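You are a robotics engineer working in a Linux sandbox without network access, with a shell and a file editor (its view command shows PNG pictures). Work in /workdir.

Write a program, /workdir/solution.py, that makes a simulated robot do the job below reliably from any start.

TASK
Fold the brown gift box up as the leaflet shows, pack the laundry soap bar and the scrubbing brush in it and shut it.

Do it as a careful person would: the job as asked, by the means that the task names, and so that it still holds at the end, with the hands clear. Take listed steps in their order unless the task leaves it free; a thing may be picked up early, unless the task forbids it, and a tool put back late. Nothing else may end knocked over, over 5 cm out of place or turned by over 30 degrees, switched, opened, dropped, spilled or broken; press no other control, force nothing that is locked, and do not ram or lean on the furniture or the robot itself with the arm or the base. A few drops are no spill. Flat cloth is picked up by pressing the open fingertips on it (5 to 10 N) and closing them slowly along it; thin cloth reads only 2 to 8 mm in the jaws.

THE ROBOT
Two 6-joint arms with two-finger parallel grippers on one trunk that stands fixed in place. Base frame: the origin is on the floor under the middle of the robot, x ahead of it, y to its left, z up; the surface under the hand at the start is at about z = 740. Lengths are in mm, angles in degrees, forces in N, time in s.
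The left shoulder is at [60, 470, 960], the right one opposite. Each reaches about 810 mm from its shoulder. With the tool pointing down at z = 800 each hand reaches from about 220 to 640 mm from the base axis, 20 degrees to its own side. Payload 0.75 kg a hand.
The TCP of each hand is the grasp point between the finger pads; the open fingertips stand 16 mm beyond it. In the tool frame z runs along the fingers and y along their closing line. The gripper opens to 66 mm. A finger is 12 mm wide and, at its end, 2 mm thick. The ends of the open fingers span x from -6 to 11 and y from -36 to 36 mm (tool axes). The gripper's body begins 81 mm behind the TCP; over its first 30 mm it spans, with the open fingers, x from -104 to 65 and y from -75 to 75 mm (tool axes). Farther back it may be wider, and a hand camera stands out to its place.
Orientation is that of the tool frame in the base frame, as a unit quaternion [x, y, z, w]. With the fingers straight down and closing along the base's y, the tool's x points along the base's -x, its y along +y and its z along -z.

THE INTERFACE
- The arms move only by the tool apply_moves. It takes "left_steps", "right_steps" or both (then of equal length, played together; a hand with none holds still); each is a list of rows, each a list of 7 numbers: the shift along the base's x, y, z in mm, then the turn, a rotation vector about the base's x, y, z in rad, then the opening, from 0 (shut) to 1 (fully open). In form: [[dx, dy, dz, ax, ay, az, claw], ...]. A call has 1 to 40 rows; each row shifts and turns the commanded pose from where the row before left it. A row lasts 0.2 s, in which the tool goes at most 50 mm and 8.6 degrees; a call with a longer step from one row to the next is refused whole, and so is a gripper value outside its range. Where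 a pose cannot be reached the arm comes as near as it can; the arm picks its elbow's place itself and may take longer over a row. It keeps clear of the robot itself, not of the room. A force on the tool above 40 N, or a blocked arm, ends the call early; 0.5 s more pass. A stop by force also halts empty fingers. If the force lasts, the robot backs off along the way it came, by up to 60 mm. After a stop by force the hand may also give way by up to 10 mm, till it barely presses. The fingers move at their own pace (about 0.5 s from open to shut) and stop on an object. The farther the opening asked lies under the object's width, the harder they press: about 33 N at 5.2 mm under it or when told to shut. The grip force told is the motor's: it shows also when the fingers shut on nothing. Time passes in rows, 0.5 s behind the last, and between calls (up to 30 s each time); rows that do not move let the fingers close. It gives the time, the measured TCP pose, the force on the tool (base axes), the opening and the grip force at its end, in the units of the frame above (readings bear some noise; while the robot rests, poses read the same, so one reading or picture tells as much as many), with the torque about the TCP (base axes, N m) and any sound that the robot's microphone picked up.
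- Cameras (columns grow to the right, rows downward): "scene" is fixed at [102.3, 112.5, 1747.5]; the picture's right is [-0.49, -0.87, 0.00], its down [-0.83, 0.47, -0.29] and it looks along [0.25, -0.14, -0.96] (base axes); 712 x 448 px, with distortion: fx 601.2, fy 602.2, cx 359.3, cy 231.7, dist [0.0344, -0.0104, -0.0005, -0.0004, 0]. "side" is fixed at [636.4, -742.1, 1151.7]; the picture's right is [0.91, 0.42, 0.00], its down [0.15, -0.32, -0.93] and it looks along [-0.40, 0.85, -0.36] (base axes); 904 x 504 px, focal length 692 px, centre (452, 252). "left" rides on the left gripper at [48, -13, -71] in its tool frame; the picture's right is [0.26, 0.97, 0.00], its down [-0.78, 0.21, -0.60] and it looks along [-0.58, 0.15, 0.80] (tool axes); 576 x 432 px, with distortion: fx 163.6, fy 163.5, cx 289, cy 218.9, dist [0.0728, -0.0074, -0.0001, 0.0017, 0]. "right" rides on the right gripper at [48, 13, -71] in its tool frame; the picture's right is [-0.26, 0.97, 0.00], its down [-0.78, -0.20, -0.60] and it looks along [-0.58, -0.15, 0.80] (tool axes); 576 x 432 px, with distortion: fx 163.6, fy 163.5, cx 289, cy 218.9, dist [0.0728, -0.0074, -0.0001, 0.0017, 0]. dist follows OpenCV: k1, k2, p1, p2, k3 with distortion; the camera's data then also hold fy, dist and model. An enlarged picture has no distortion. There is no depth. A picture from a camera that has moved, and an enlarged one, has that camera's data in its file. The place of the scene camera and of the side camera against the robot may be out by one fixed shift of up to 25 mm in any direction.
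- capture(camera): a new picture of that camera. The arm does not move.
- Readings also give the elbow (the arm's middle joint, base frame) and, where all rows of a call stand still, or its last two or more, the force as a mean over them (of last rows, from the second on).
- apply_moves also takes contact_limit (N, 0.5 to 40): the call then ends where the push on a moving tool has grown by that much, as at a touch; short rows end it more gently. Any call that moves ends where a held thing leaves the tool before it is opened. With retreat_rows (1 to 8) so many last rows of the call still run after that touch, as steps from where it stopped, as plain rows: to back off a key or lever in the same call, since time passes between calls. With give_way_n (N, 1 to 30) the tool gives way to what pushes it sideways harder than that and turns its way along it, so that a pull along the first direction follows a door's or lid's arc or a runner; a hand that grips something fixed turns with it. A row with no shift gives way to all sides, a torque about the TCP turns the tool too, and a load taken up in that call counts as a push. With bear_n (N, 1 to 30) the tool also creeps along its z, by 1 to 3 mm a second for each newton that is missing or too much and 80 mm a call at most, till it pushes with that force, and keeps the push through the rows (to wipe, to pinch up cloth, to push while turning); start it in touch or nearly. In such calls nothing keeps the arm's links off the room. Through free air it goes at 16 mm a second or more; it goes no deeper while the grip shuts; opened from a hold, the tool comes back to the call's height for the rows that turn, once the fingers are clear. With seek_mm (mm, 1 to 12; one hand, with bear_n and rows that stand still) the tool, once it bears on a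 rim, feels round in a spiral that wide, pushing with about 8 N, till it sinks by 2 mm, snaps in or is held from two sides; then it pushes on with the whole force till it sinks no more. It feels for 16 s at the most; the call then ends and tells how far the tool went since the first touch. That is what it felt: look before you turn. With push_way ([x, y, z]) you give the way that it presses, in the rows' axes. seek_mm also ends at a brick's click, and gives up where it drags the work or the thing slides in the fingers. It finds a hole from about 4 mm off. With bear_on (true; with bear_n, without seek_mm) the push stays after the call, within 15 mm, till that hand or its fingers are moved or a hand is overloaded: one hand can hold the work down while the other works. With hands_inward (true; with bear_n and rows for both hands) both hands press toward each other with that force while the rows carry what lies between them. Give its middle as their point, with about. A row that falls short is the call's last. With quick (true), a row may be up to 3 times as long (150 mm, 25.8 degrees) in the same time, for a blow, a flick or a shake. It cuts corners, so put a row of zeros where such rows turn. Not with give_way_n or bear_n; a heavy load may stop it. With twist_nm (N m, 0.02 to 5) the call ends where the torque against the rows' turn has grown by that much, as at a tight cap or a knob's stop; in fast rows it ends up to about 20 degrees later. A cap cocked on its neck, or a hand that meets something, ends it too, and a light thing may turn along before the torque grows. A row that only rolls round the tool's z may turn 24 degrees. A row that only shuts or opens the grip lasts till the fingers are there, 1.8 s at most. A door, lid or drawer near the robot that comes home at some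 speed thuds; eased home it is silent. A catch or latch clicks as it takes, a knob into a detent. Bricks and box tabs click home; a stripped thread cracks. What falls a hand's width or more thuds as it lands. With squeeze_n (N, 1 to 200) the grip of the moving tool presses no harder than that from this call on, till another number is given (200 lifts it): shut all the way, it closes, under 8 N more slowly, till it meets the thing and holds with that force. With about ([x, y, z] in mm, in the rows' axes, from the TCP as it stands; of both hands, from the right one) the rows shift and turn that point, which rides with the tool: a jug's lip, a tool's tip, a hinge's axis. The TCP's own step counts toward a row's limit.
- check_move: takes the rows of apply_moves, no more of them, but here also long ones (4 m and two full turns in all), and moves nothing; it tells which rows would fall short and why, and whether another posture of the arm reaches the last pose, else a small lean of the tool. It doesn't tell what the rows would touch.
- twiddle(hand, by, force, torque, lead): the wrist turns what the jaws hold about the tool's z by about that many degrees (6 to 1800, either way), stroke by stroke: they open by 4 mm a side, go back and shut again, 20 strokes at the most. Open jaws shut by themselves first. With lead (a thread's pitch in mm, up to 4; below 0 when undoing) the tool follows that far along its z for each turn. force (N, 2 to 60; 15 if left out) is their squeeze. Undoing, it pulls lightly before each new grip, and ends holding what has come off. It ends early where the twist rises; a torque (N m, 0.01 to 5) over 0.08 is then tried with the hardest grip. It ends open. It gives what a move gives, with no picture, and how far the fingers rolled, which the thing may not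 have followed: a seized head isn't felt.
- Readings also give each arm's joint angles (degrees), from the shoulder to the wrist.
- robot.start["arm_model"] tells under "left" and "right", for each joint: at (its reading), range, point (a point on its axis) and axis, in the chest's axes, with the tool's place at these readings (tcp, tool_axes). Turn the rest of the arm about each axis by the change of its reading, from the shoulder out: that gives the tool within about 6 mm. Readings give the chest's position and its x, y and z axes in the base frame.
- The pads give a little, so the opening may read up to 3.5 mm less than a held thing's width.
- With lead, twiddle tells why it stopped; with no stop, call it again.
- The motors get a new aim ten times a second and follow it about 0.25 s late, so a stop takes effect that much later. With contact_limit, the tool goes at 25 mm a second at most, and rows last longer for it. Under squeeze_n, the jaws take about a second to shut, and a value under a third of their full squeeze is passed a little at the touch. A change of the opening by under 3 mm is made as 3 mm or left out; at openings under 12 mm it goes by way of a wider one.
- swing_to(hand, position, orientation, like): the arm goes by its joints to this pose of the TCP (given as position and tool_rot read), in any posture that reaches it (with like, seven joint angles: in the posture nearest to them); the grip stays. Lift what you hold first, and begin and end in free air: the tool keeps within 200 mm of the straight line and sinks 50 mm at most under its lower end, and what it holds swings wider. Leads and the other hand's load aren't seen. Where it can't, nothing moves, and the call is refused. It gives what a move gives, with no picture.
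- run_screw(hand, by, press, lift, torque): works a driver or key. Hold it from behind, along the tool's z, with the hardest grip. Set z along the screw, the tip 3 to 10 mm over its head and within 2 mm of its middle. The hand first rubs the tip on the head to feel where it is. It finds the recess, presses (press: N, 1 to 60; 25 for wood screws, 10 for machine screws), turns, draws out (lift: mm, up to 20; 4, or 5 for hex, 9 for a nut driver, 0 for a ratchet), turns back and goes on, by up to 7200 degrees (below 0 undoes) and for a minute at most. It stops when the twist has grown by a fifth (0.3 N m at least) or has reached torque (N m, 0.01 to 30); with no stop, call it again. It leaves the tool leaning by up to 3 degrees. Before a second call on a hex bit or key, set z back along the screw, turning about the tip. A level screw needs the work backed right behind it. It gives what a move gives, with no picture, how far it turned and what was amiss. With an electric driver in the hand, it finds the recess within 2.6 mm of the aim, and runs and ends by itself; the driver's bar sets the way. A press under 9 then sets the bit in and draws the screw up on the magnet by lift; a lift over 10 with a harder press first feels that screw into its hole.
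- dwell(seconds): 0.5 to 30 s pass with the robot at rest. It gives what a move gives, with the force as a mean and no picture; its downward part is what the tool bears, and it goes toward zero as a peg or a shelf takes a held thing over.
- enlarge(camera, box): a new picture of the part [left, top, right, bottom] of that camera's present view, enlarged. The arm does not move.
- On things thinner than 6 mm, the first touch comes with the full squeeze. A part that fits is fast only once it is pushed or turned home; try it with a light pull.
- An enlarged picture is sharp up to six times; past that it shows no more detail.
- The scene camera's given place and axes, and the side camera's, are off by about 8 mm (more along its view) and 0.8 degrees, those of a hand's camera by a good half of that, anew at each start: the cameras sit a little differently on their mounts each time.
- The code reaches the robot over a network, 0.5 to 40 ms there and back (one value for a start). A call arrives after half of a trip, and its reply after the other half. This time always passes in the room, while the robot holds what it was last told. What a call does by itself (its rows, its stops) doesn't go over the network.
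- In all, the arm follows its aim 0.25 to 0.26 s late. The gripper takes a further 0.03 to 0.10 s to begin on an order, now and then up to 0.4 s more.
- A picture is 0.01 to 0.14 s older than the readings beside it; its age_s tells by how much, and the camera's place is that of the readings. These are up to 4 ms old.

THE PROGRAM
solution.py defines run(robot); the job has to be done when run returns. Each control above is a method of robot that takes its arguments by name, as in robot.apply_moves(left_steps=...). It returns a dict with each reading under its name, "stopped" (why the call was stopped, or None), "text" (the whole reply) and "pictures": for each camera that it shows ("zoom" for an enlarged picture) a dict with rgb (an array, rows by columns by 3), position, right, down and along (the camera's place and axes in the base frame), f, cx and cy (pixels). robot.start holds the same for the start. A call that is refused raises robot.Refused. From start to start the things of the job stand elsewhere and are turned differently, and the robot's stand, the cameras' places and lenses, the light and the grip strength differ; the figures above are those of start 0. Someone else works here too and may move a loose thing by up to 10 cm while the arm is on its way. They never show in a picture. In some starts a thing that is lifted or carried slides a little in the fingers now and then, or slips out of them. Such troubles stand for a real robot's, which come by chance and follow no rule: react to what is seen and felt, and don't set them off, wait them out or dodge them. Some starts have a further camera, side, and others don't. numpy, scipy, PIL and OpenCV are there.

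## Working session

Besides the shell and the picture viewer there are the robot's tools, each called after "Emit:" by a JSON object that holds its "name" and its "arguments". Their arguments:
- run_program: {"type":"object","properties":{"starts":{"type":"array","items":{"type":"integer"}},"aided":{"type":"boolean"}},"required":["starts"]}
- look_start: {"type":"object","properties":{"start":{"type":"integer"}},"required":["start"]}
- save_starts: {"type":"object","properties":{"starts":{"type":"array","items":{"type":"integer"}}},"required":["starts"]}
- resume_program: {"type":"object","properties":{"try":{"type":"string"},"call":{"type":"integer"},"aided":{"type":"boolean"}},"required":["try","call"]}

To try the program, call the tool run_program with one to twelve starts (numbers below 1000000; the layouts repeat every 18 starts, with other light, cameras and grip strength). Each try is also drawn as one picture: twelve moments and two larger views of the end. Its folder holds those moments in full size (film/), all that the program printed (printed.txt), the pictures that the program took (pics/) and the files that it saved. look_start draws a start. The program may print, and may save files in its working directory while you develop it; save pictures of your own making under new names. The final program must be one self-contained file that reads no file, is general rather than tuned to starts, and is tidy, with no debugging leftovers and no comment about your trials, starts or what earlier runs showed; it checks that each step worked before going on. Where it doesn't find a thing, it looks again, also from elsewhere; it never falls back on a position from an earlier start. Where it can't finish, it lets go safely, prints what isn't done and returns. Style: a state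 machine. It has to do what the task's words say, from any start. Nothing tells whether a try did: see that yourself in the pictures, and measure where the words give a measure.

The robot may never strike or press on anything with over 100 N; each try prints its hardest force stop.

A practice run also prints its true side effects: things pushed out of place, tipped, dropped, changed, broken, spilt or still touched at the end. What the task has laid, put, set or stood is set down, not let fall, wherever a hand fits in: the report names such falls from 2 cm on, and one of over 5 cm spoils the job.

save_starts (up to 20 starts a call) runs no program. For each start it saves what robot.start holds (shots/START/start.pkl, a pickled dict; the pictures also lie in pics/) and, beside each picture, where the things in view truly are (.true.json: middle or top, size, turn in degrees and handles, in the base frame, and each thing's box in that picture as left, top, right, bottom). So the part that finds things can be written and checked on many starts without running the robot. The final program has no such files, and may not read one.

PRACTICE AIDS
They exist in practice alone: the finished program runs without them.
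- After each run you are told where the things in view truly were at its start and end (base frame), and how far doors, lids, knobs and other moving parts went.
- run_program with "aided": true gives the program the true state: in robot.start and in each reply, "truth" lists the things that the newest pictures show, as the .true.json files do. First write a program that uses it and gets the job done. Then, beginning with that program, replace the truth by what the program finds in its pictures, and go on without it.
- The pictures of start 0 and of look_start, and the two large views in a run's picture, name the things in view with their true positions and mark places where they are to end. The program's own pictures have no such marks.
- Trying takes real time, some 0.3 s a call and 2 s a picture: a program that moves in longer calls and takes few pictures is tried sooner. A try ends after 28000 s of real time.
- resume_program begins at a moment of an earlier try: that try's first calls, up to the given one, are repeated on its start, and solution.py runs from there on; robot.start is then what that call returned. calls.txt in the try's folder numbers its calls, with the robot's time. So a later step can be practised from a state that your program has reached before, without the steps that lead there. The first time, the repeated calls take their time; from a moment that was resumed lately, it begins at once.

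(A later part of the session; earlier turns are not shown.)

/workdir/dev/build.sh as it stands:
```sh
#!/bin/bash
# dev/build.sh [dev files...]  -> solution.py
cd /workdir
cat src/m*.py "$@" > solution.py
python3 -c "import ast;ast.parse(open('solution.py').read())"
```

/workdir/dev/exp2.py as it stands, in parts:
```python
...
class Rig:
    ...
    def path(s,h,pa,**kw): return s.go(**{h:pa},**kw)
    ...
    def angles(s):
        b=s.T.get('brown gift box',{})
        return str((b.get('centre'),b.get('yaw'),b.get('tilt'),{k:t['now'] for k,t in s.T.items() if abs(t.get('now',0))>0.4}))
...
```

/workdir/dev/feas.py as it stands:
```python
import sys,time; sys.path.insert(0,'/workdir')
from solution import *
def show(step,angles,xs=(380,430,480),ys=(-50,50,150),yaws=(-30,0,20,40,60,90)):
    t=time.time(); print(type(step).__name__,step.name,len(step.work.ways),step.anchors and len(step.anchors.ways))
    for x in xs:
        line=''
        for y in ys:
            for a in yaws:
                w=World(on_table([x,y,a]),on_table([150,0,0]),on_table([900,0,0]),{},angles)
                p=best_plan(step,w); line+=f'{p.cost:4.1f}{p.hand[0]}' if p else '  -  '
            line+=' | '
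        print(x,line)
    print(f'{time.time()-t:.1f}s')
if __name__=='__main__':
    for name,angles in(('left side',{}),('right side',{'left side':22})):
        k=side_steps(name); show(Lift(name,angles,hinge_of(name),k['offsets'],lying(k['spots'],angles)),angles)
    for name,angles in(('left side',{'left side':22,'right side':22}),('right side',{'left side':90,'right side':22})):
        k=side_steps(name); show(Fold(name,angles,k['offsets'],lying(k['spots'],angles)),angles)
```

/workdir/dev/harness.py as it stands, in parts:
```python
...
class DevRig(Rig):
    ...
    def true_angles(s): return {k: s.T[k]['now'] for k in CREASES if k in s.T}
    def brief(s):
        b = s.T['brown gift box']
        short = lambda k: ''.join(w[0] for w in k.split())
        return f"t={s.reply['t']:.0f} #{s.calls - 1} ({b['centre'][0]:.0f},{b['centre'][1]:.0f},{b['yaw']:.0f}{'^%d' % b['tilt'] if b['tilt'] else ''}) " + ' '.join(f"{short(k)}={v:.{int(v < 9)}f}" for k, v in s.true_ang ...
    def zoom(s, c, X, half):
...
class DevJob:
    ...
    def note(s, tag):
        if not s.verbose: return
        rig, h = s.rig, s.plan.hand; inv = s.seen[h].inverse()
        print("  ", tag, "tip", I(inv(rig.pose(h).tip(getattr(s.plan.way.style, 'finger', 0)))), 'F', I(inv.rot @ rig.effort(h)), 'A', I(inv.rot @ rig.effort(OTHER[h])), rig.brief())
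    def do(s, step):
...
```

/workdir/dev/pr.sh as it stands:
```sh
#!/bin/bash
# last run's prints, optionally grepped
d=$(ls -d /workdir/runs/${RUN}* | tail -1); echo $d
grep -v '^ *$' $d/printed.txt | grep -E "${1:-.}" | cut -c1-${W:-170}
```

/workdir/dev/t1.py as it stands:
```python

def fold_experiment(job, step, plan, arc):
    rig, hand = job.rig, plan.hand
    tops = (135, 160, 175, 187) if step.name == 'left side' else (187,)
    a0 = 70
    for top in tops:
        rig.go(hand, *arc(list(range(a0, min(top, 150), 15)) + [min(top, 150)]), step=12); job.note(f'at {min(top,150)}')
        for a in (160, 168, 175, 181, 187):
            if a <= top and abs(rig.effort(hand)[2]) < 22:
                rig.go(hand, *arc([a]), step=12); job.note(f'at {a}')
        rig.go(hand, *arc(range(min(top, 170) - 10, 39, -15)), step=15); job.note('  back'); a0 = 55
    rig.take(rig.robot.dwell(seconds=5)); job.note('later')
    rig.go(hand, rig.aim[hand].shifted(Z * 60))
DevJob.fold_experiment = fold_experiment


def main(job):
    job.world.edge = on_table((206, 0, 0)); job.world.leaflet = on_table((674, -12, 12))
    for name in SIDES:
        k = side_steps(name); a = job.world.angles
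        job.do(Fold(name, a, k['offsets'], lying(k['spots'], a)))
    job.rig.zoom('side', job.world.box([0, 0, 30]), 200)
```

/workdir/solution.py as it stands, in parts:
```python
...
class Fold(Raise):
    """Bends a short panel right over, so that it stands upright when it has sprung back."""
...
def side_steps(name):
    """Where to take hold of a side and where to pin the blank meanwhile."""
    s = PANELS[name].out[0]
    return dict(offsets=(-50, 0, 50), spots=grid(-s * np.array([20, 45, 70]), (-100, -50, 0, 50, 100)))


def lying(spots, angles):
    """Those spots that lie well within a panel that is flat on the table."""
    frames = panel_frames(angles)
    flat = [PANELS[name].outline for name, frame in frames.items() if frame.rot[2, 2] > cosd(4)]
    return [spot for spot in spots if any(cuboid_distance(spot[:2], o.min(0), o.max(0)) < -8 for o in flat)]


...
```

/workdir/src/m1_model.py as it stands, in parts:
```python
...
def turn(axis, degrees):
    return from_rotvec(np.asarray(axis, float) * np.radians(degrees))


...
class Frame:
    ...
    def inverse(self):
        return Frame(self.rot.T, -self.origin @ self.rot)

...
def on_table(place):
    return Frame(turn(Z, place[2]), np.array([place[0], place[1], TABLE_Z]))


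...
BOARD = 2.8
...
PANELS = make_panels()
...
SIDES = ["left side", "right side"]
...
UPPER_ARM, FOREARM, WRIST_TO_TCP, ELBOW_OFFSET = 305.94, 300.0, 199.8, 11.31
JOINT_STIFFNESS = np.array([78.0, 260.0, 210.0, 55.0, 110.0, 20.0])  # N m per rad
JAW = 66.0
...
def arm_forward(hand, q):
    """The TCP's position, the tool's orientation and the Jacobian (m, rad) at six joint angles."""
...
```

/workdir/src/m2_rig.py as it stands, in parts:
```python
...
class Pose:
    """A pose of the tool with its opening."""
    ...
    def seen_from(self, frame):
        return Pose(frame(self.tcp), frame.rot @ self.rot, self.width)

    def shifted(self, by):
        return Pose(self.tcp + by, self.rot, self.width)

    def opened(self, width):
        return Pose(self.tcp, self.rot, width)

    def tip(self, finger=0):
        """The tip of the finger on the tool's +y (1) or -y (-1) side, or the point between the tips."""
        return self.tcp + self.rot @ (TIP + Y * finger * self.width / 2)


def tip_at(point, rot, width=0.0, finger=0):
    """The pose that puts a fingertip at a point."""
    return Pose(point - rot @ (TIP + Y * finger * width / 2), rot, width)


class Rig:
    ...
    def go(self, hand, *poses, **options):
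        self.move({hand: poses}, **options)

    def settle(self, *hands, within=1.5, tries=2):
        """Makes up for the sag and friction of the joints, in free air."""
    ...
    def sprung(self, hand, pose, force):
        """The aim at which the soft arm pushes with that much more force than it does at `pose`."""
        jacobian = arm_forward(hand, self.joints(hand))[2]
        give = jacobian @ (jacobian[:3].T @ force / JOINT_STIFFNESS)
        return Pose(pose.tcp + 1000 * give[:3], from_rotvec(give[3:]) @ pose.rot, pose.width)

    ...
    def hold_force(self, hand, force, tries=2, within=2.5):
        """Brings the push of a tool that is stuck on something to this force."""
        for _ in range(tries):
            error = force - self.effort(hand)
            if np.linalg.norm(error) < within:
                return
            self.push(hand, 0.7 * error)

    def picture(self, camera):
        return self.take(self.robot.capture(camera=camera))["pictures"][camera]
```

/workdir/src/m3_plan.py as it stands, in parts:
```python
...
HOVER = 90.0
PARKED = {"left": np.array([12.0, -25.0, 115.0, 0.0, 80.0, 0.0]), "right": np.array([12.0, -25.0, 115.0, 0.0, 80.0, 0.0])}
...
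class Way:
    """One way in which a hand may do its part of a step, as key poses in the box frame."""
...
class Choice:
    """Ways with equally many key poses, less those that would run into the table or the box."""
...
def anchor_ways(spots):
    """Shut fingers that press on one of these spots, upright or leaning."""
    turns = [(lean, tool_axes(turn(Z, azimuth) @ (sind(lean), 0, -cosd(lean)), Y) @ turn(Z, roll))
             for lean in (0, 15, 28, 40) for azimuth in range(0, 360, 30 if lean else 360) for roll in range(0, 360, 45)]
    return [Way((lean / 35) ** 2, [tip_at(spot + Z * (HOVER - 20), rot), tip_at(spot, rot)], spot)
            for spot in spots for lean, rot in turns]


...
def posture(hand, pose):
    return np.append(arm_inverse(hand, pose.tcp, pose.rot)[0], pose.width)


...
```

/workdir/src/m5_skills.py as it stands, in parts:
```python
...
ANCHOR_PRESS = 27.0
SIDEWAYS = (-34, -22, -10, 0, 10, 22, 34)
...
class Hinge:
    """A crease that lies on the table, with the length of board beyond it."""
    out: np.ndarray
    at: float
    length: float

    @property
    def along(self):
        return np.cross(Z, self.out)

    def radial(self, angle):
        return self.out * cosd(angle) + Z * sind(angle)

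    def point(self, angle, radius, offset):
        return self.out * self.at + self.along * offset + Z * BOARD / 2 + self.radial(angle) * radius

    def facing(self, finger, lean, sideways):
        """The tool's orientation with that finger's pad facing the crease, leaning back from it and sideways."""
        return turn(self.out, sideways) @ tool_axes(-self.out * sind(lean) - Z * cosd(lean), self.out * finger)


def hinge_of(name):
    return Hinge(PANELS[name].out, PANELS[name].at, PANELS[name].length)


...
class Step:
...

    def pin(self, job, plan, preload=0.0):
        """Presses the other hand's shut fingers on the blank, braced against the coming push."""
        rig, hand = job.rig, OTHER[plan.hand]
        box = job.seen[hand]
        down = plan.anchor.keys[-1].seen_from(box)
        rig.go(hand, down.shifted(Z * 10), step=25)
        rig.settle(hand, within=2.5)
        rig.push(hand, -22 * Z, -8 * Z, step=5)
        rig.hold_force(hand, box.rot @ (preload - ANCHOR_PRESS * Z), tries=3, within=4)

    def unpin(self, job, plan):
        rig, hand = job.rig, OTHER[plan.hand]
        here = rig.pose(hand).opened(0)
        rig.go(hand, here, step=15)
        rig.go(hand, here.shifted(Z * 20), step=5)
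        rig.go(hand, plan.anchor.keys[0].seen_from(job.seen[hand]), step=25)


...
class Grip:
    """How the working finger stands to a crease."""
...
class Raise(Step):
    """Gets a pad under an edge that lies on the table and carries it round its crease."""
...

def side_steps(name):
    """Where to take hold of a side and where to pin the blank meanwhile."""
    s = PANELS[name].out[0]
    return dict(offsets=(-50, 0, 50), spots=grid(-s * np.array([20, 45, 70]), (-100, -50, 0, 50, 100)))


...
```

Emit:
{"name": "run_program", "arguments": {"starts": [15], "aided": true}}

```text
start 15: the program ran to its end; ended at 0 s after 1 calls; force stops 0; side effects: none; picture: runs/026_start15/film.png
truly, at the start (base frame, mm): brown gift box middle [398.0, 58.0, 741.0], turned 38.0 degrees; laundry soap bar middle [357.0, -330.0, 754.0], turned 12.0 degrees; brown gift box inside top [397.0, 60.0, 743.0], turned 38.0 degrees; scrubbing brush middle [336.0, -225.0, 755.0], turned 8.0 degrees; brown gift box back wall middle [333.0, 141.0, 741.0], turned to -0.0 degrees (shut 90.0, open 0.0); brown gift box left back ear middle [240.0, 65.0, 741.0], turned to 0.0 degrees (shut 90.0, open 0.0); brown gift box left side middle [303.0, -16.0, 741.0], turned to 0.0 degrees (shut 90.0, open 0.0); brown gift box lid middle [271.0, 220.0, 741.0], turned to -0.0 degrees (shut 90.0, open 0.0); brown gift box right back ear middle [429.0, 213.0, 741.0], turned to 0.0 degrees (shut 90.0, open 0.0); brown gift box right side middle [493.0, 133.0, 741.0], turned to -0.0 degrees (shut 90.0, open 0.0); brown gift box left lid wing middle [184.0, 156.0, 741.0], turned to 0.0 degrees (shut 90.0, open 0.0); brown gift box left front ear middle [367.0, -96.0, 741.0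], turned to -0.0 degrees (shut 90.0, open 0.0); brown gift box front wall middle [463.0, -24.0, 741.0], turned to -0.0 degrees (shut 90.0, open 0.0); brown gift box right lid wing middle [355.0, 290.0, 741.0], turned to 0.0 degrees (shut 90.0, open 0.0); brown gift box wall top middle [483.0, -50.0, 741.0], turned to -0.0 degrees (shut 90.0, open 0.0); brown gift box right front ear middle [556.0, 52.0, 741.0], turned to -0.0 degrees (shut 90.0, open 0.0)
truly, at the end (base frame, mm): brown gift box middle [398.0, 58.0, 741.0], turned 38.0 degrees; laundry soap bar middle [357.0, -330.0, 754.0], turned 12.0 degrees; brown gift box inside top [397.0, 60.0, 743.0], turned 38.0 degrees; scrubbing brush middle [336.0, -225.0, 755.0], turned 8.0 degrees; brown gift box back wall middle [333.0, 141.0, 741.0], turned to -0.0 degrees (shut 90.0, open 0.0); brown gift box left back ear middle [240.0, 65.0, 741.0], turned to 0.0 degrees (shut 90.0, open 0.0); brown gift box left side middle [303.0, -16.0, 741.0], turned to 0.0 degrees (shut 90.0, open 0.0); brown gift box lid middle [271.0, 220.0, 741.0], turned to -0.0 degrees (shut 90.0, open 0.0); brown gift box right back ear middle [429.0, 213.0, 741.0], turned to 0.0 degrees (shut 90.0, open 0.0); brown gift box right side middle [493.0, 133.0, 741.0], turned to -0.0 degrees (shut 90.0, open 0.0); brown gift box left lid wing middle [184.0, 156.0, 741.0], turned to 0.0 degrees (shut 90.0, open 0.0); brown gift box left front ear middle [367.0, -96.0, 741.0], turned to -0.0 degrees (shut 90.0, open 0.0); brown gift box front wall middle [463.0, -24.0, 741.0], turned to -0.0 degrees (shut 90.0, open 0.0); brown gift box right lid wing middle [355.0, 290.0, 741.0], turned to 0.0 degrees (shut 90.0, open 0.0); brown gift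 box wall top middle [483.0, -50.0, 741.0], turned to -0.0 degrees (shut 90.0, open 0.0); brown gift box right front ear middle [556.0, 52.0, 741.0], turned to -0.0 degrees (shut 90.0, open 0.0)
truly, parts that move: brown gift box back wall turns from 90 (shut) to 0 (open) degrees: -0 at the start, -0 to -0 on the way, -0 at the end; brown gift box left back ear turns from 90 (shut) to 0 (open) degrees: 0 at the start, 0 to 0 on the way, 0 at the end; brown gift box left side turns from 90 (shut) to 0 (open) degrees: 0 at the start, 0 to 0 on the way, 0 at the end; brown gift box lid turns from 90 (shut) to 0 (open) degrees: -0 at the start, -0 to -0 on the way, -0 at the end; brown gift box right back ear turns from 90 (shut) to 0 (open) degrees: 0 at the start, 0 to 0 on the way, 0 at the end; brown gift box right side turns from 90 (shut) to 0 (open) degrees: -0 at the start, -0 to -0 on the way, -0 at the end; brown gift box left lid wing turns from 90 (shut) to 0 (open) degrees: 0 at the start, 0 to 0 on the way, 0 at the end; brown gift box left front ear turns from 90 (shut) to 0 (open) degrees: -0 at the start, -0 to -0 on the way, -0 at the end
```

```bash
cd /workdir; dev/pr.sh
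```

```text
/workdir/runs/026_start15
Traceback (most recent call last):
  File "solution.py", line 811, in run
    try: main(job)
         ~~~~^^^^^
  File "solution.py", line 834, in main
    job.do(lift_for_side(name, job.world.angles))
           ^^^^^^^^^^^^^
NameError: name 'lift_for_side' is not defined
END t=0 #1 (398,58,38) 
```

```bash
cd /workdir; python3 - <<'EOF'
p='/workdir/dev/t1.py'
s=open(p).read()
s=s[:s.index("def main(job):")].replace("a0 = 10","a0 = 70")+'''
def main(job):
    job.world.edge = on_table((206, 0, 0)); job.world.leaflet = on_table((674, -12, 12))
    for name in SIDES:
        k = side_steps(name); a = job.world.angles
        job.do(Fold(name, a, k['offsets'], lying(k['spots'], a)))
    job.rig.zoom('side', job.world.box([0, 0, 30]), 200)
'''
open(p,'w').write(s)
p='/workdir/dev/harness.py'
s=open(p).read()
old="""={v:.0f}" for k, v in s.true_angles().items() if abs(v) > 1.5)"""
assert old in s
s=s.replace(old,"""={v:.{int(v < 9)}f}" for k, v in s.true_angles().items() if abs(v) > 0.6)""")
open(p,'w').write(s)
p='/workdir/src/m1_model.py'
s=open(p).read()
s=s.replace("[65.0, 350.0, 180.0, 30.0, 75.0, 15.0]","[78.0, 260.0, 210.0, 55.0, 110.0, 20.0]")
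open(p,'w').write(s)
EOF
dev/build.sh dev/harness.py dev/t1.py && grep -n "^class \|^def main\|JOINT_STIFFNESS =" solution.py
```

```text
21:class Trouble(Exception):
64:class Frame:
99:class Panel:
176:JOINT_STIFFNESS = np.array([78.0, 260.0, 210.0, 55.0, 110.0, 20.0])  # N m per rad
257:class Pose:
282:class Rig:
383:class World:
405:class Way:
412:class Choice:
455:class Plan:
566:class Hinge:
601:class Step:
634:class Grip:
641:class Raise(Step):
710:class Fold(Raise):
754:class DevRig(Rig):
783:class DevJob:
832:def main(job):
```

Emit:
{"name": "run_program", "arguments": {"starts": [15], "aided": true}}

```text
start 15: the program ran to its end; ended at 136 s after 99 calls; force stops 0; side effects: none; picture: runs/027_start15/film.png
truly, at the start (base frame, mm): brown gift box middle [398.0, 58.0, 741.0], turned 38.0 degrees; laundry soap bar middle [357.0, -330.0, 754.0], turned 12.0 degrees; brown gift box inside top [397.0, 60.0, 743.0], turned 38.0 degrees; scrubbing brush middle [336.0, -225.0, 755.0], turned 8.0 degrees; brown gift box back wall middle [333.0, 141.0, 741.0], turned to -0.0 degrees (shut 90.0, open 0.0); brown gift box left back ear middle [240.0, 65.0, 741.0], turned to 0.0 degrees (shut 90.0, open 0.0); brown gift box left side middle [303.0, -16.0, 741.0], turned to 0.0 degrees (shut 90.0, open 0.0); brown gift box lid middle [271.0, 220.0, 741.0], turned to -0.0 degrees (shut 90.0, open 0.0); brown gift box right back ear middle [429.0, 213.0, 741.0], turned to 0.0 degrees (shut 90.0, open 0.0); brown gift box right side middle [493.0, 133.0, 741.0], turned to -0.0 degrees (shut 90.0, open 0.0); brown gift box left lid wing middle [184.0, 156.0, 741.0], turned to 0.0 degrees (shut 90.0, open 0.0); brown gift box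 left front ear middle [367.0, -96.0, 741.0], turned to -0.0 degrees (shut 90.0, open 0.0); brown gift box front wall middle [463.0, -24.0, 741.0], turned to -0.0 degrees (shut 90.0, open 0.0); brown gift box right lid wing middle [355.0, 290.0, 741.0], turned to 0.0 degrees (shut 90.0, open 0.0); brown gift box wall top middle [483.0, -50.0, 741.0], turned to -0.0 degrees (shut 90.0, open 0.0); brown gift box right front ear middle [556.0, 52.0, 741.0], turned to -0.0 degrees (shut 90.0, open 0.0)
truly, at the end (base frame, mm): brown gift box middle [397.0, 59.0, 742.0], turned 38.0 degrees; laundry soap bar middle [357.0, -330.0, 754.0], turned 12.0 degrees; brown gift box inside top [396.0, 60.0, 743.0], turned 38.0 degrees; scrubbing brush middle [336.0, -225.0, 755.0], turned 8.0 degrees; brown gift box left side middle [303.0, -16.0, 742.0], turned to 0.0 degrees (shut 90.0, open 0.0); brown gift box left back ear middle [239.0, 65.0, 742.0], turned to 0.0 degrees (shut 90.0, open 0.0); brown gift box right side middle [491.0, 133.0, 742.0], turned to 0.3 degrees (shut 90.0, open 0.0); brown gift box right back ear middle [428.0, 214.0, 742.0], turned to 0.1 degrees (shut 90.0, open 0.0); brown gift box back wall middle [332.0, 141.0, 742.0], turned to -0.0 degrees (shut 90.0, open 0.0); brown gift box left front ear middle [366.0, -96.0, 742.0], turned to 0.0 degrees (shut 90.0, open 0.0); brown gift box front wall middle [462.0, -24.0, 742.0], turned to 0.0 degrees (shut 90.0, open 0.0); brown gift box right front ear middle [555.0, 52.0, 742.0], turned to 0.0 degrees (shut 90.0, open 0.0); brown gift box left lid wing middle [182.0, 155.0, 741.0], turned to -0.0 degrees (shut 90.0, open 0.0); brown gift box right lid wing middle [353.0, 290.0, 742.0], turned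 to 0.0 degrees (shut 90.0, open 0.0); brown gift box wall top middle [482.0, -49.0, 742.0], turned to -0.0 degrees (shut 90.0, open 0.0); brown gift box lid middle [270.0, 220.0, 741.0], turned to 0.0 degrees (shut 90.0, open 0.0)
truly, parts that move: brown gift box back wall turns from 90 (shut) to 0 (open) degrees: -0 at the start, -0 to -0 on the way, -0 at the end; brown gift box left back ear turns from 90 (shut) to 0 (open) degrees: 0 at the start, 0 to 0 on the way, 0 at the end; brown gift box left side turns from 90 (shut) to 0 (open) degrees: 0 at the start, 0 to 0.4 on the way, 0 at the end; brown gift box lid turns from 90 (shut) to 0 (open) degrees: -0 at the start, -0 to -0 on the way, 0 at the end; brown gift box right back ear turns from 90 (shut) to 0 (open) degrees: 0 at the start, 0 to 0.1 on the way, 0.1 at the end; brown gift box right side turns from 90 (shut) to 0 (open) degrees: -0 at the start, -0 to 3.3 on the way, 0.3 at the end; brown gift box left lid wing turns from 90 (shut) to 0 (open) degrees: 0 at the start, 0 to 0 on the way, -0 at the end; brown gift box left front ear turns from 90 (shut) to 0 (open) degrees: -0 at the start, -0 to -0 on the way, 0 at the end
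```

```bash
cd /workdir; dev/pr.sh
```

```text
/workdir/runs/027_start15
== Fold left side right cost 0.9 way 0.1 z [ 3.4 -1.6 -9.3] tip [-146.7  -49.1    6.5] anchor [ 70.  -50.    2.8] [-2.3 -4.1 -8.8] 0.1s
   slid tip -151,-48,2 F 10,2,-4 A -6,-2,-28 t=17 #10 (398,58,38) 
   set tip -150,-55,2 F 15,2,-2 A -6,-2,-28 t=20 #13 (398,58,38) 
   up tip -150,-55,3 F 18,2,-0 A -7,-3,-28 t=20 #14 (398,58,38) 
   up tip -150,-55,3 F 17,1,-1 A -6,-3,-29 t=21 #15 (398,58,38) 
   up tip -150,-55,3 F 14,0,1 A -6,-3,-28 t=22 #16 (398,58,38) 
   up tip -150,-56,3 F 9,0,4 A -5,-2,-29 t=23 #17 (398,58,38) 
   up tip -150,-57,4 F 11,-0,4 A -5,-2,-30 t=23 #18 (398,58,38) 
   up tip -134,-65,17 F -1,0,3 A -6,-2,-31 t=24 #19 (398,58,38) 
   let go tip -147,-71,8 F -5,-2,2 A -5,-4,-30 t=26 #20 (398,58,38) 
   slid tip -151,-43,2 F 13,2,-12 A -5,-2,-26 t=32 #24 (397,58,38) 
   scoop 0 tip -150,-45,2 F 16,-1,-12 A -6,-3,-29 t=34 #25 (398,59,38) 
   scoop 5 tip -150,-47,2 F 16,1,-7 A -6,-3,-29 t=35 #26 (398,59,38) 
   scoop 12 tip -150,-50,3 F 15,1,1 A -7,-4,-33 t=36 #27 (398,59,38) 
   scoop 20 tip -132,-60,13 F -1,1,2 A -6,-4,-33 t=37 #28 (398,59,38) 
   scoop 35 tip -126,-57,21 F -0,1,4 A -5,-4,-32 t=38 #29 (398,59,38) 
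   scoop 60 tip -107,-54,41 F 5,2,-1 A -5,-4,-31 t=39 #30 (398,59,38) 
   at 135 tip -65,-50,29 F 6,3,-1 A -4,-3,-31 t=41 #31 (398,59,38) 
     back tip -123,-53,23 F -7,-4,3 A -5,-4,-32 t=43 #32 (398,59,38) 
   at 150 tip -58,-50,20 F 5,2,-2 A -5,-4,-32 t=45 #33 (398,58,38) 
   at 160 tip -56,-50,13 F 7,3,-2 A -5,-4,-31 t=46 #34 (398,58,38) 
     back tip -128,-54,22 F -6,-3,3 A -5,-4,-31 t=48 #35 (398,58,38) 
   at 150 tip -58,-50,20 F 6,2,-1 A -5,-4,-32 t=50 #36 (398,58,38) 
   at 160 tip -56,-50,13 F 5,1,-1 A -5,-3,-31 t=50 #37 (398,58,38) 
   at 168 tip -55,-51,7 F 6,2,-2 A -4,-3,-32 t=51 #38 (398,58,38) 
   at 175 tip -53,-51,6 F 10,3,-8 A -5,-3,-30 t=52 #39 (398,58,38) 
     back tip -131,-53,19 F -6,-3,3 A -6,-3,-31 t=54 #40 (397,58,38) 
   at 150 tip -58,-50,20 F 6,3,-1 A -4,-4,-31 t=56 #41 (397,58,38) 
   at 160 tip -56,-50,14 F 6,2,-2 A -5,-4,-32 t=57 #42 (397,58,38) 
   at 168 tip -55,-51,7 F 6,2,-2 A -5,-3,-30 t=58 #43 (397,58,38) 
   at 175 tip -54,-51,6 F 10,3,-7 A -6,-2,-29 t=59 #44 (397,58,38) 
   at 181 tip -53,-51,5 F 12,3,-13 A -5,-1,-27 t=59 #45 (397,58,39) 
   at 187 tip -53,-50,5 F 15,3,-19 A -7,0,-27 t=60 #46 (397,58,39) 
     back tip -131,-53,20 F -5,-3,3 A -6,-4,-32 t=63 #47 (397,58,39) 
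   later tip -131,-53,20 F -6,-3,3 A -5,-4,-33 t=68 #48 (397,58,39) 
   done t=73 #52 (396,59,39) 
== Fold right side left cost 0.8 way 0.1 z [-3.4 -1.6 -9.3] tip [146.7  50.9   6.5] anchor [-70.   50.    2.8] [ 2.3  4.1 -8.8] 0.1s
   slid tip 159,51,4 F -8,5,-4 A 5,0,-28 t=94 #64 (397,60,38) 
   set tip 151,48,4 F -13,3,-2 A 9,2,-31 t=96 #67 (397,60,38) 
   up tip 150,49,4 F -12,-2,-2 A 9,2,-32 t=97 #68 (397,60,38) 
   up tip 150,50,4 F -14,0,-0 A 9,1,-34 t=98 #69 (397,60,38) 
   up tip 150,51,4 F -12,-0,0 A 9,1,-33 t=99 #70 (397,60,38) 
   up tip 150,51,4 F -16,4,4 A 9,1,-33 t=99 #71 (397,60,38) 
   up tip 150,52,5 F -14,2,4 A 8,1,-30 t=100 #72 (397,60,38) 
   up tip 149,52,7 F -14,3,4 A 9,1,-31 t=101 #73 (397,60,38) rs=0.7
   up tip 149,52,9 F -14,3,3 A 9,1,-31 t=102 #74 (397,60,38) rs=3.3
   let go tip 159,49,15 F 4,-6,-2 A 5,1,-28 t=104 #75 (397,60,38) rs=0.8
   slid tip 163,48,4 F -7,5,-6 A 3,-1,-27 t=111 #79 (397,60,38) rs=0.8
   scoop 0 tip 151,45,4 F -8,-3,1 A 7,-0,-29 t=113 #80 (397,60,38) rs=0.8
   scoop 5 tip 151,46,4 F -12,2,3 A 7,1,-30 t=114 #81 (397,60,38) rs=0.8
   scoop 12 tip 103,36,10 F -3,7,4 A 5,-1,-26 t=115 #82 (397,60,38) 
   scoop 20 tip 104,39,17 F -2,6,3 A 4,0,-26 t=116 #83 (397,60,38) 
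   scoop 35 tip 100,40,28 F -3,6,3 A 4,-0,-28 t=117 #84 (397,60,38) 
   scoop 60 tip 90,41,38 F -2,7,4 A 2,-1,-26 t=118 #85 (397,60,38) 
   at 150 tip 60,40,34 F -0,3,-1 A 3,-1,-27 t=120 #86 (397,60,38) 
   at 160 tip 58,40,31 F -0,0,-2 A 3,-1,-25 t=121 #87 (397,60,38) 
   at 168 tip 57,40,25 F -1,0,-2 A 4,-1,-26 t=122 #88 (397,60,38) 
   at 175 tip 56,40,21 F -0,2,-2 A 3,-1,-26 t=122 #89 (397,60,38) 
   at 181 tip 55,41,15 F -0,-1,-2 A 3,0,-26 t=123 #90 (397,60,38) 
   at 187 tip 54,41,11 F 0,1,-3 A 3,-0,-25 t=124 #91 (397,60,38) 
     back tip 129,43,42 F 3,-5,-1 A 2,-1,-25 t=126 #92 (397,60,38) 
   later tip 129,43,42 F 3,-6,-1 A 2,1,-26 t=132 #93 (397,60,38) 
   done t=136 #97 (397,59,38) 
END t=136 #99 (397,59,38) 
```

```bash
cd /workdir
python3 - <<'EOF'
p='/workdir/src/m5_skills.py'
s=open(p).read()
a=s.index("class Raise(Step):"); b=s.index("def side_steps(name):")
s=s[:a]+'''class Nick(Step):
    """Bends a flat panel for the first time, so that its edge stays off the table.

    One finger presses on the board behind the crease, the other pinches the panel's edge, and the hand tips over.
    """
    BEND = 36.0
    GAP = 6.0
    FIRST_LEAN = 6.0
    SQUEEZE = 14.0

    def __init__(self, name, angles, offsets):
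        self.name, self.hinge, self.touched = name, hinge_of(name), [name, PANELS[name].parent]
        hinge, ways = self.hinge, []
        for offset, finger, sideways in itertools.product(offsets, (1, -1), SIDEWAYS):
            grip = Grip(finger, offset, hinge.facing(finger, self.FIRST_LEAN, sideways))
            landed = tip_at(hinge.point(0, hinge.length + self.GAP, offset) - Z * BOARD / 2, grip.rot, JAW, finger)
            level = swung(landed, finger, hinge.axis, self.FIRST_LEAN - 2.5)
            bent = [swung(level, -finger, hinge.axis, a) for a in (self.BEND / 2, self.BEND)]
            ways.append(Way((sideways / 22) ** 2 + abs(offset) / 200, [landed.shifted(Z * HOVER), landed, *bent], grip))
        self.work = Choice(ways, [(1, angles), (3, {**angles, name: self.BEND})], self.touched)

    def allows(self, way, world):
        return world.edge.inverse()(world.box(way.keys[1].tip(way.style.finger)))[0] > 15

    def perform(self, job, plan):
        rig, hand, finger = job.rig, plan.hand, plan.way.style.finger
        box = job.seen[hand]
        axis, inward = box.rot @ self.hinge.axis, -box.rot @ self.hinge.out
        rig.press_on(hand, plan.way.keys[1].seen_from(box), -ANCHOR_PRESS * Z)
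        self.level(job, plan, axis)
        rig.push(hand, inward * 4)
        rig.go(hand, rig.aim[hand].opened(0), squeeze_n=self.SQUEEZE)
        job.note(f"pinched {rig.pose(hand).width:.1f}")
        if rig.pose(hand).width > self.hinge.length - 9:
            for bend in (6, 8, 10, 12):
                pinch = rig.aim[hand].opened(rig.pose(hand).width)
                rig.go(hand, swung(pinch, -finger, axis, bend).opened(0), angle=3)
                job.note(f"bent {rig.pose(hand).width:.1f}")
        here = rig.pose(hand)
        rig.go(hand, here.opened(JAW), step=15, squeeze_n=200)
        rig.go(hand, here.opened(JAW).shifted(Z * 50), step=25)

    def level(self, job, plan, axis):
        """Tips the pressing hand until the inner finger bears the load and the outer one just clears the table."""
        rig, hand, finger = job.rig, plan.hand, plan.way.style.finger
        heights = lambda: np.array([rig.pose(hand).tip(side)[2] for side in (finger, -finger)])
        first = last = heights()
        stride, pivot = 2.0, finger
        for count in range(24):
            rig.go(hand, swung(rig.aim[hand], pivot, axis, stride))
            outer, inner = heights()
            job.note(f"level out {outer - first[0]:.2f} in {inner - first[0]:.2f} M {np.array(rig.reply[hand + '_moment']) @ axis:.2f}")
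            if outer - first[0] > 0.4:
                break
            if count and last[1] - inner < 0.5 * stride:
                stride, pivot = 0.9, 0
            last = outer, inner


class Fold(Step):
    """Bends a panel whose edge is off the table right over, so that it stands upright when it has sprung back."""
    OPENING = 30.0
    push = 7.0

    def __init__(self, name, angles, offsets, spots):
        self.name, self.hinge, self.touched = name, hinge_of(name), [name]
        hinge, ways, bends = self.hinge, [], (45, 90, 135, 175)
        for offset, finger, lean, sideways in itertools.product(offsets, (1, -1), (16, 24, 32), SIDEWAYS):
            grip = Grip(finger, offset, hinge.facing(finger, lean, sideways))
            outside = self.pose(grip, hinge.point(0, hinge.length + 12, offset))
            keys = [outside.shifted(Z * HOVER), outside, *(self.on_arc(grip, a) for a in bends)]
            ways.append(Way((sideways / 34) ** 2 + ((lean - 24) / 14) ** 2, keys, grip))
        stages = [{**angles, name: a} for a in bends]
        self.work = Choice(ways, [(1, angles), *enumerate(stages, 2)], self.touched)
        self.anchors = Choice(anchor_ways(spots), [(1, stage) for stage in stages[1:]])

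    def pose(self, grip, point):
        return tip_at(point, grip.rot, self.OPENING, grip.finger)

    def on_arc(self, grip, angle):
        return self.pose(grip, self.hinge.point(angle, self.hinge.length - np.interp(angle, (0, 40), (10, 15)), grip.offset))

    def sweep(self, job, plan, angles, step=10):
        """Goes along the arc, pushing toward the crease while the panel is low."""
        rig, hand, box = job.rig, plan.hand, job.seen[plan.hand]
        poses = [rig.sprung(hand, self.on_arc(plan.way.style, a).seen_from(box),
                            -box.rot @ self.hinge.out * np.interp(a, (15, 90, 150), (7, 5, 0))) for a in angles]
        rig.go(hand, *poses, step=step)

    def perform(self, job, plan):
        rig, hand, grip = job.rig, plan.hand, plan.way.style
        box = job.seen[hand]
        self.pin(job, plan, self.hinge.out * 3)
        rig.go(hand, plan.way.keys[1].shifted(Z * 2).seen_from(box), step=25)
        rig.settle(hand)
        for a in (0, 12, 25, 45, 65):
            self.sweep(job, plan, [a], step=5); job.note(f"scoop {a}")
        arc = lambda angles: [self.on_arc(grip, a).seen_from(box) for a in angles]
        job.fold_experiment(self, plan, arc)
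        self.unpin(job, plan)


'''+s[b:]
s=s.replace('''    def radial(self, angle):''','''    @property
    def axis(self):
        return np.cross(self.out, Z)

    def radial(self, angle):''')
old=s[s.index("        down = plan.anchor.keys[-1].seen_from(box)"):s.index("    def unpin")]
s=s.replace(old,"        rig.press_on(hand, plan.anchor.keys[-1].seen_from(box), box.rot @ preload - ANCHOR_PRESS * Z)\n\n")
s=s.replace("def pin(self, job, plan, preload=0.0):","def pin(self, job, plan, preload):")
open(p,'w').write(s)

p='/workdir/src/m2_rig.py'
s=open(p).read()
s=s.replace('''class Rig:''','''def swung(pose, finger, axis, degrees):
    """The pose turned about one of its fingertips."""
    return tip_at(pose.tip(finger), turn(axis, degrees) @ pose.rot, pose.width, finger)


class Rig:''')
s=s.replace('''    def picture(self''','''    def press_on(self, hand, pose, force):
        """Comes down to a pose in which a fingertip touches something firm, and presses with this force."""
        self.go(hand, pose.shifted(Z * 9), step=25)
        self.settle(hand)
        self.go(hand, pose.shifted(-Z * 2), self.sprung(hand, pose.shifted(-Z * 2), -14 * Z), step=5)
        self.hold_force(hand, force, tries=4, within=3.5)

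    def picture(self''')
open(p,'w').write(s)

p='/workdir/dev/t1.py'
s=open(p).read()
s=s[:s.index("def main(job):")]+'''
def main(job):
    job.world.edge = on_table((206, 0, 0)); job.world.leaflet = on_table((674, -12, 12))
    for name in SIDES:
        for k in range(2):
            if job.world.angles[name] < 6: job.do(Nick(name, job.world.angles, (-40, 0, 40)))
    for name in SIDES:
        k = side_steps(name); a = job.world.angles
        if a[name] > 5: job.do(Fold(name, a, k['offsets'], lying(k['spots'], a)))
    job.rig.zoom('side', job.world.box([0, 0, 30]), 200)
'''
open(p,'w').write(s)
EOF
dev/build.sh dev/harness.py dev/t1.py && python3 - <<'EOF'
import sys; sys.path.insert(0,'/workdir/dev')
from feas import *
for name in SIDES: show(Nick(name,{},(-40,0,40)),{})
print([round(v,1) for v in np.diff(posture('left',Pose(*arm_forward('left',PARKED['left'])[:2],0)))], arm_forward('left',PARKED['left'])[0],arm_forward('right',PARKED['right'])[0])
EOF
```

```text
Nick left side 42 None
380  0.5r  -   0.6r 0.1r 0.1r 0.1r |  0.2l  -   1.1l 0.4l 0.5l 1.8r |  0.6l  -   0.6l 0.0l 0.0l 0.7l | 
430  0.2r 0.3r 0.4r 0.9r 0.9r 0.3r |  0.6l 0.3l 0.2l 0.3l 1.3l 2.5r |  0.2l 0.0l 0.0l 0.0l 0.1l 1.6l | 
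480  0.4r 0.6r 1.5r 2.6l 2.1r 0.6r |  1.8r 0.6l 0.5l 0.4l 1.7l 3.8r |  0.1l 0.1l 0.1l 0.1l 0.2l 2.1l | 
0.0s
Nick right side 42 None
380  0.2r 2.1r 1.7l 0.6l 0.7l 1.8l |  1.2r 2.1l 0.4l 0.2l 0.1l 0.1l |  3.2r 0.7l 0.0l 0.0l 0.0l 0.0l | 
430  0.5r  -    -   1.2l 1.5l 2.5l |  2.0r  -   1.6l 0.4l 0.2l 0.3l |   -   3.3l 0.6l 0.0l 0.0l 0.0l | 
480  1.7r  -    -   2.4l 2.0l 3.8l |  3.7r  -   2.9l 1.0l 0.4l 0.6l |   -    -   1.6l 0.4l 0.1l 0.1l | 
0.0s
[np.float64(-37.0), np.float64(140.0), np.float64(-115.0), np.float64(80.0), np.float64(-80.0), np.float64(0.0)] [ 316.6  415.5 1060.5] [ 316.6 -415.5 1060.5]
```

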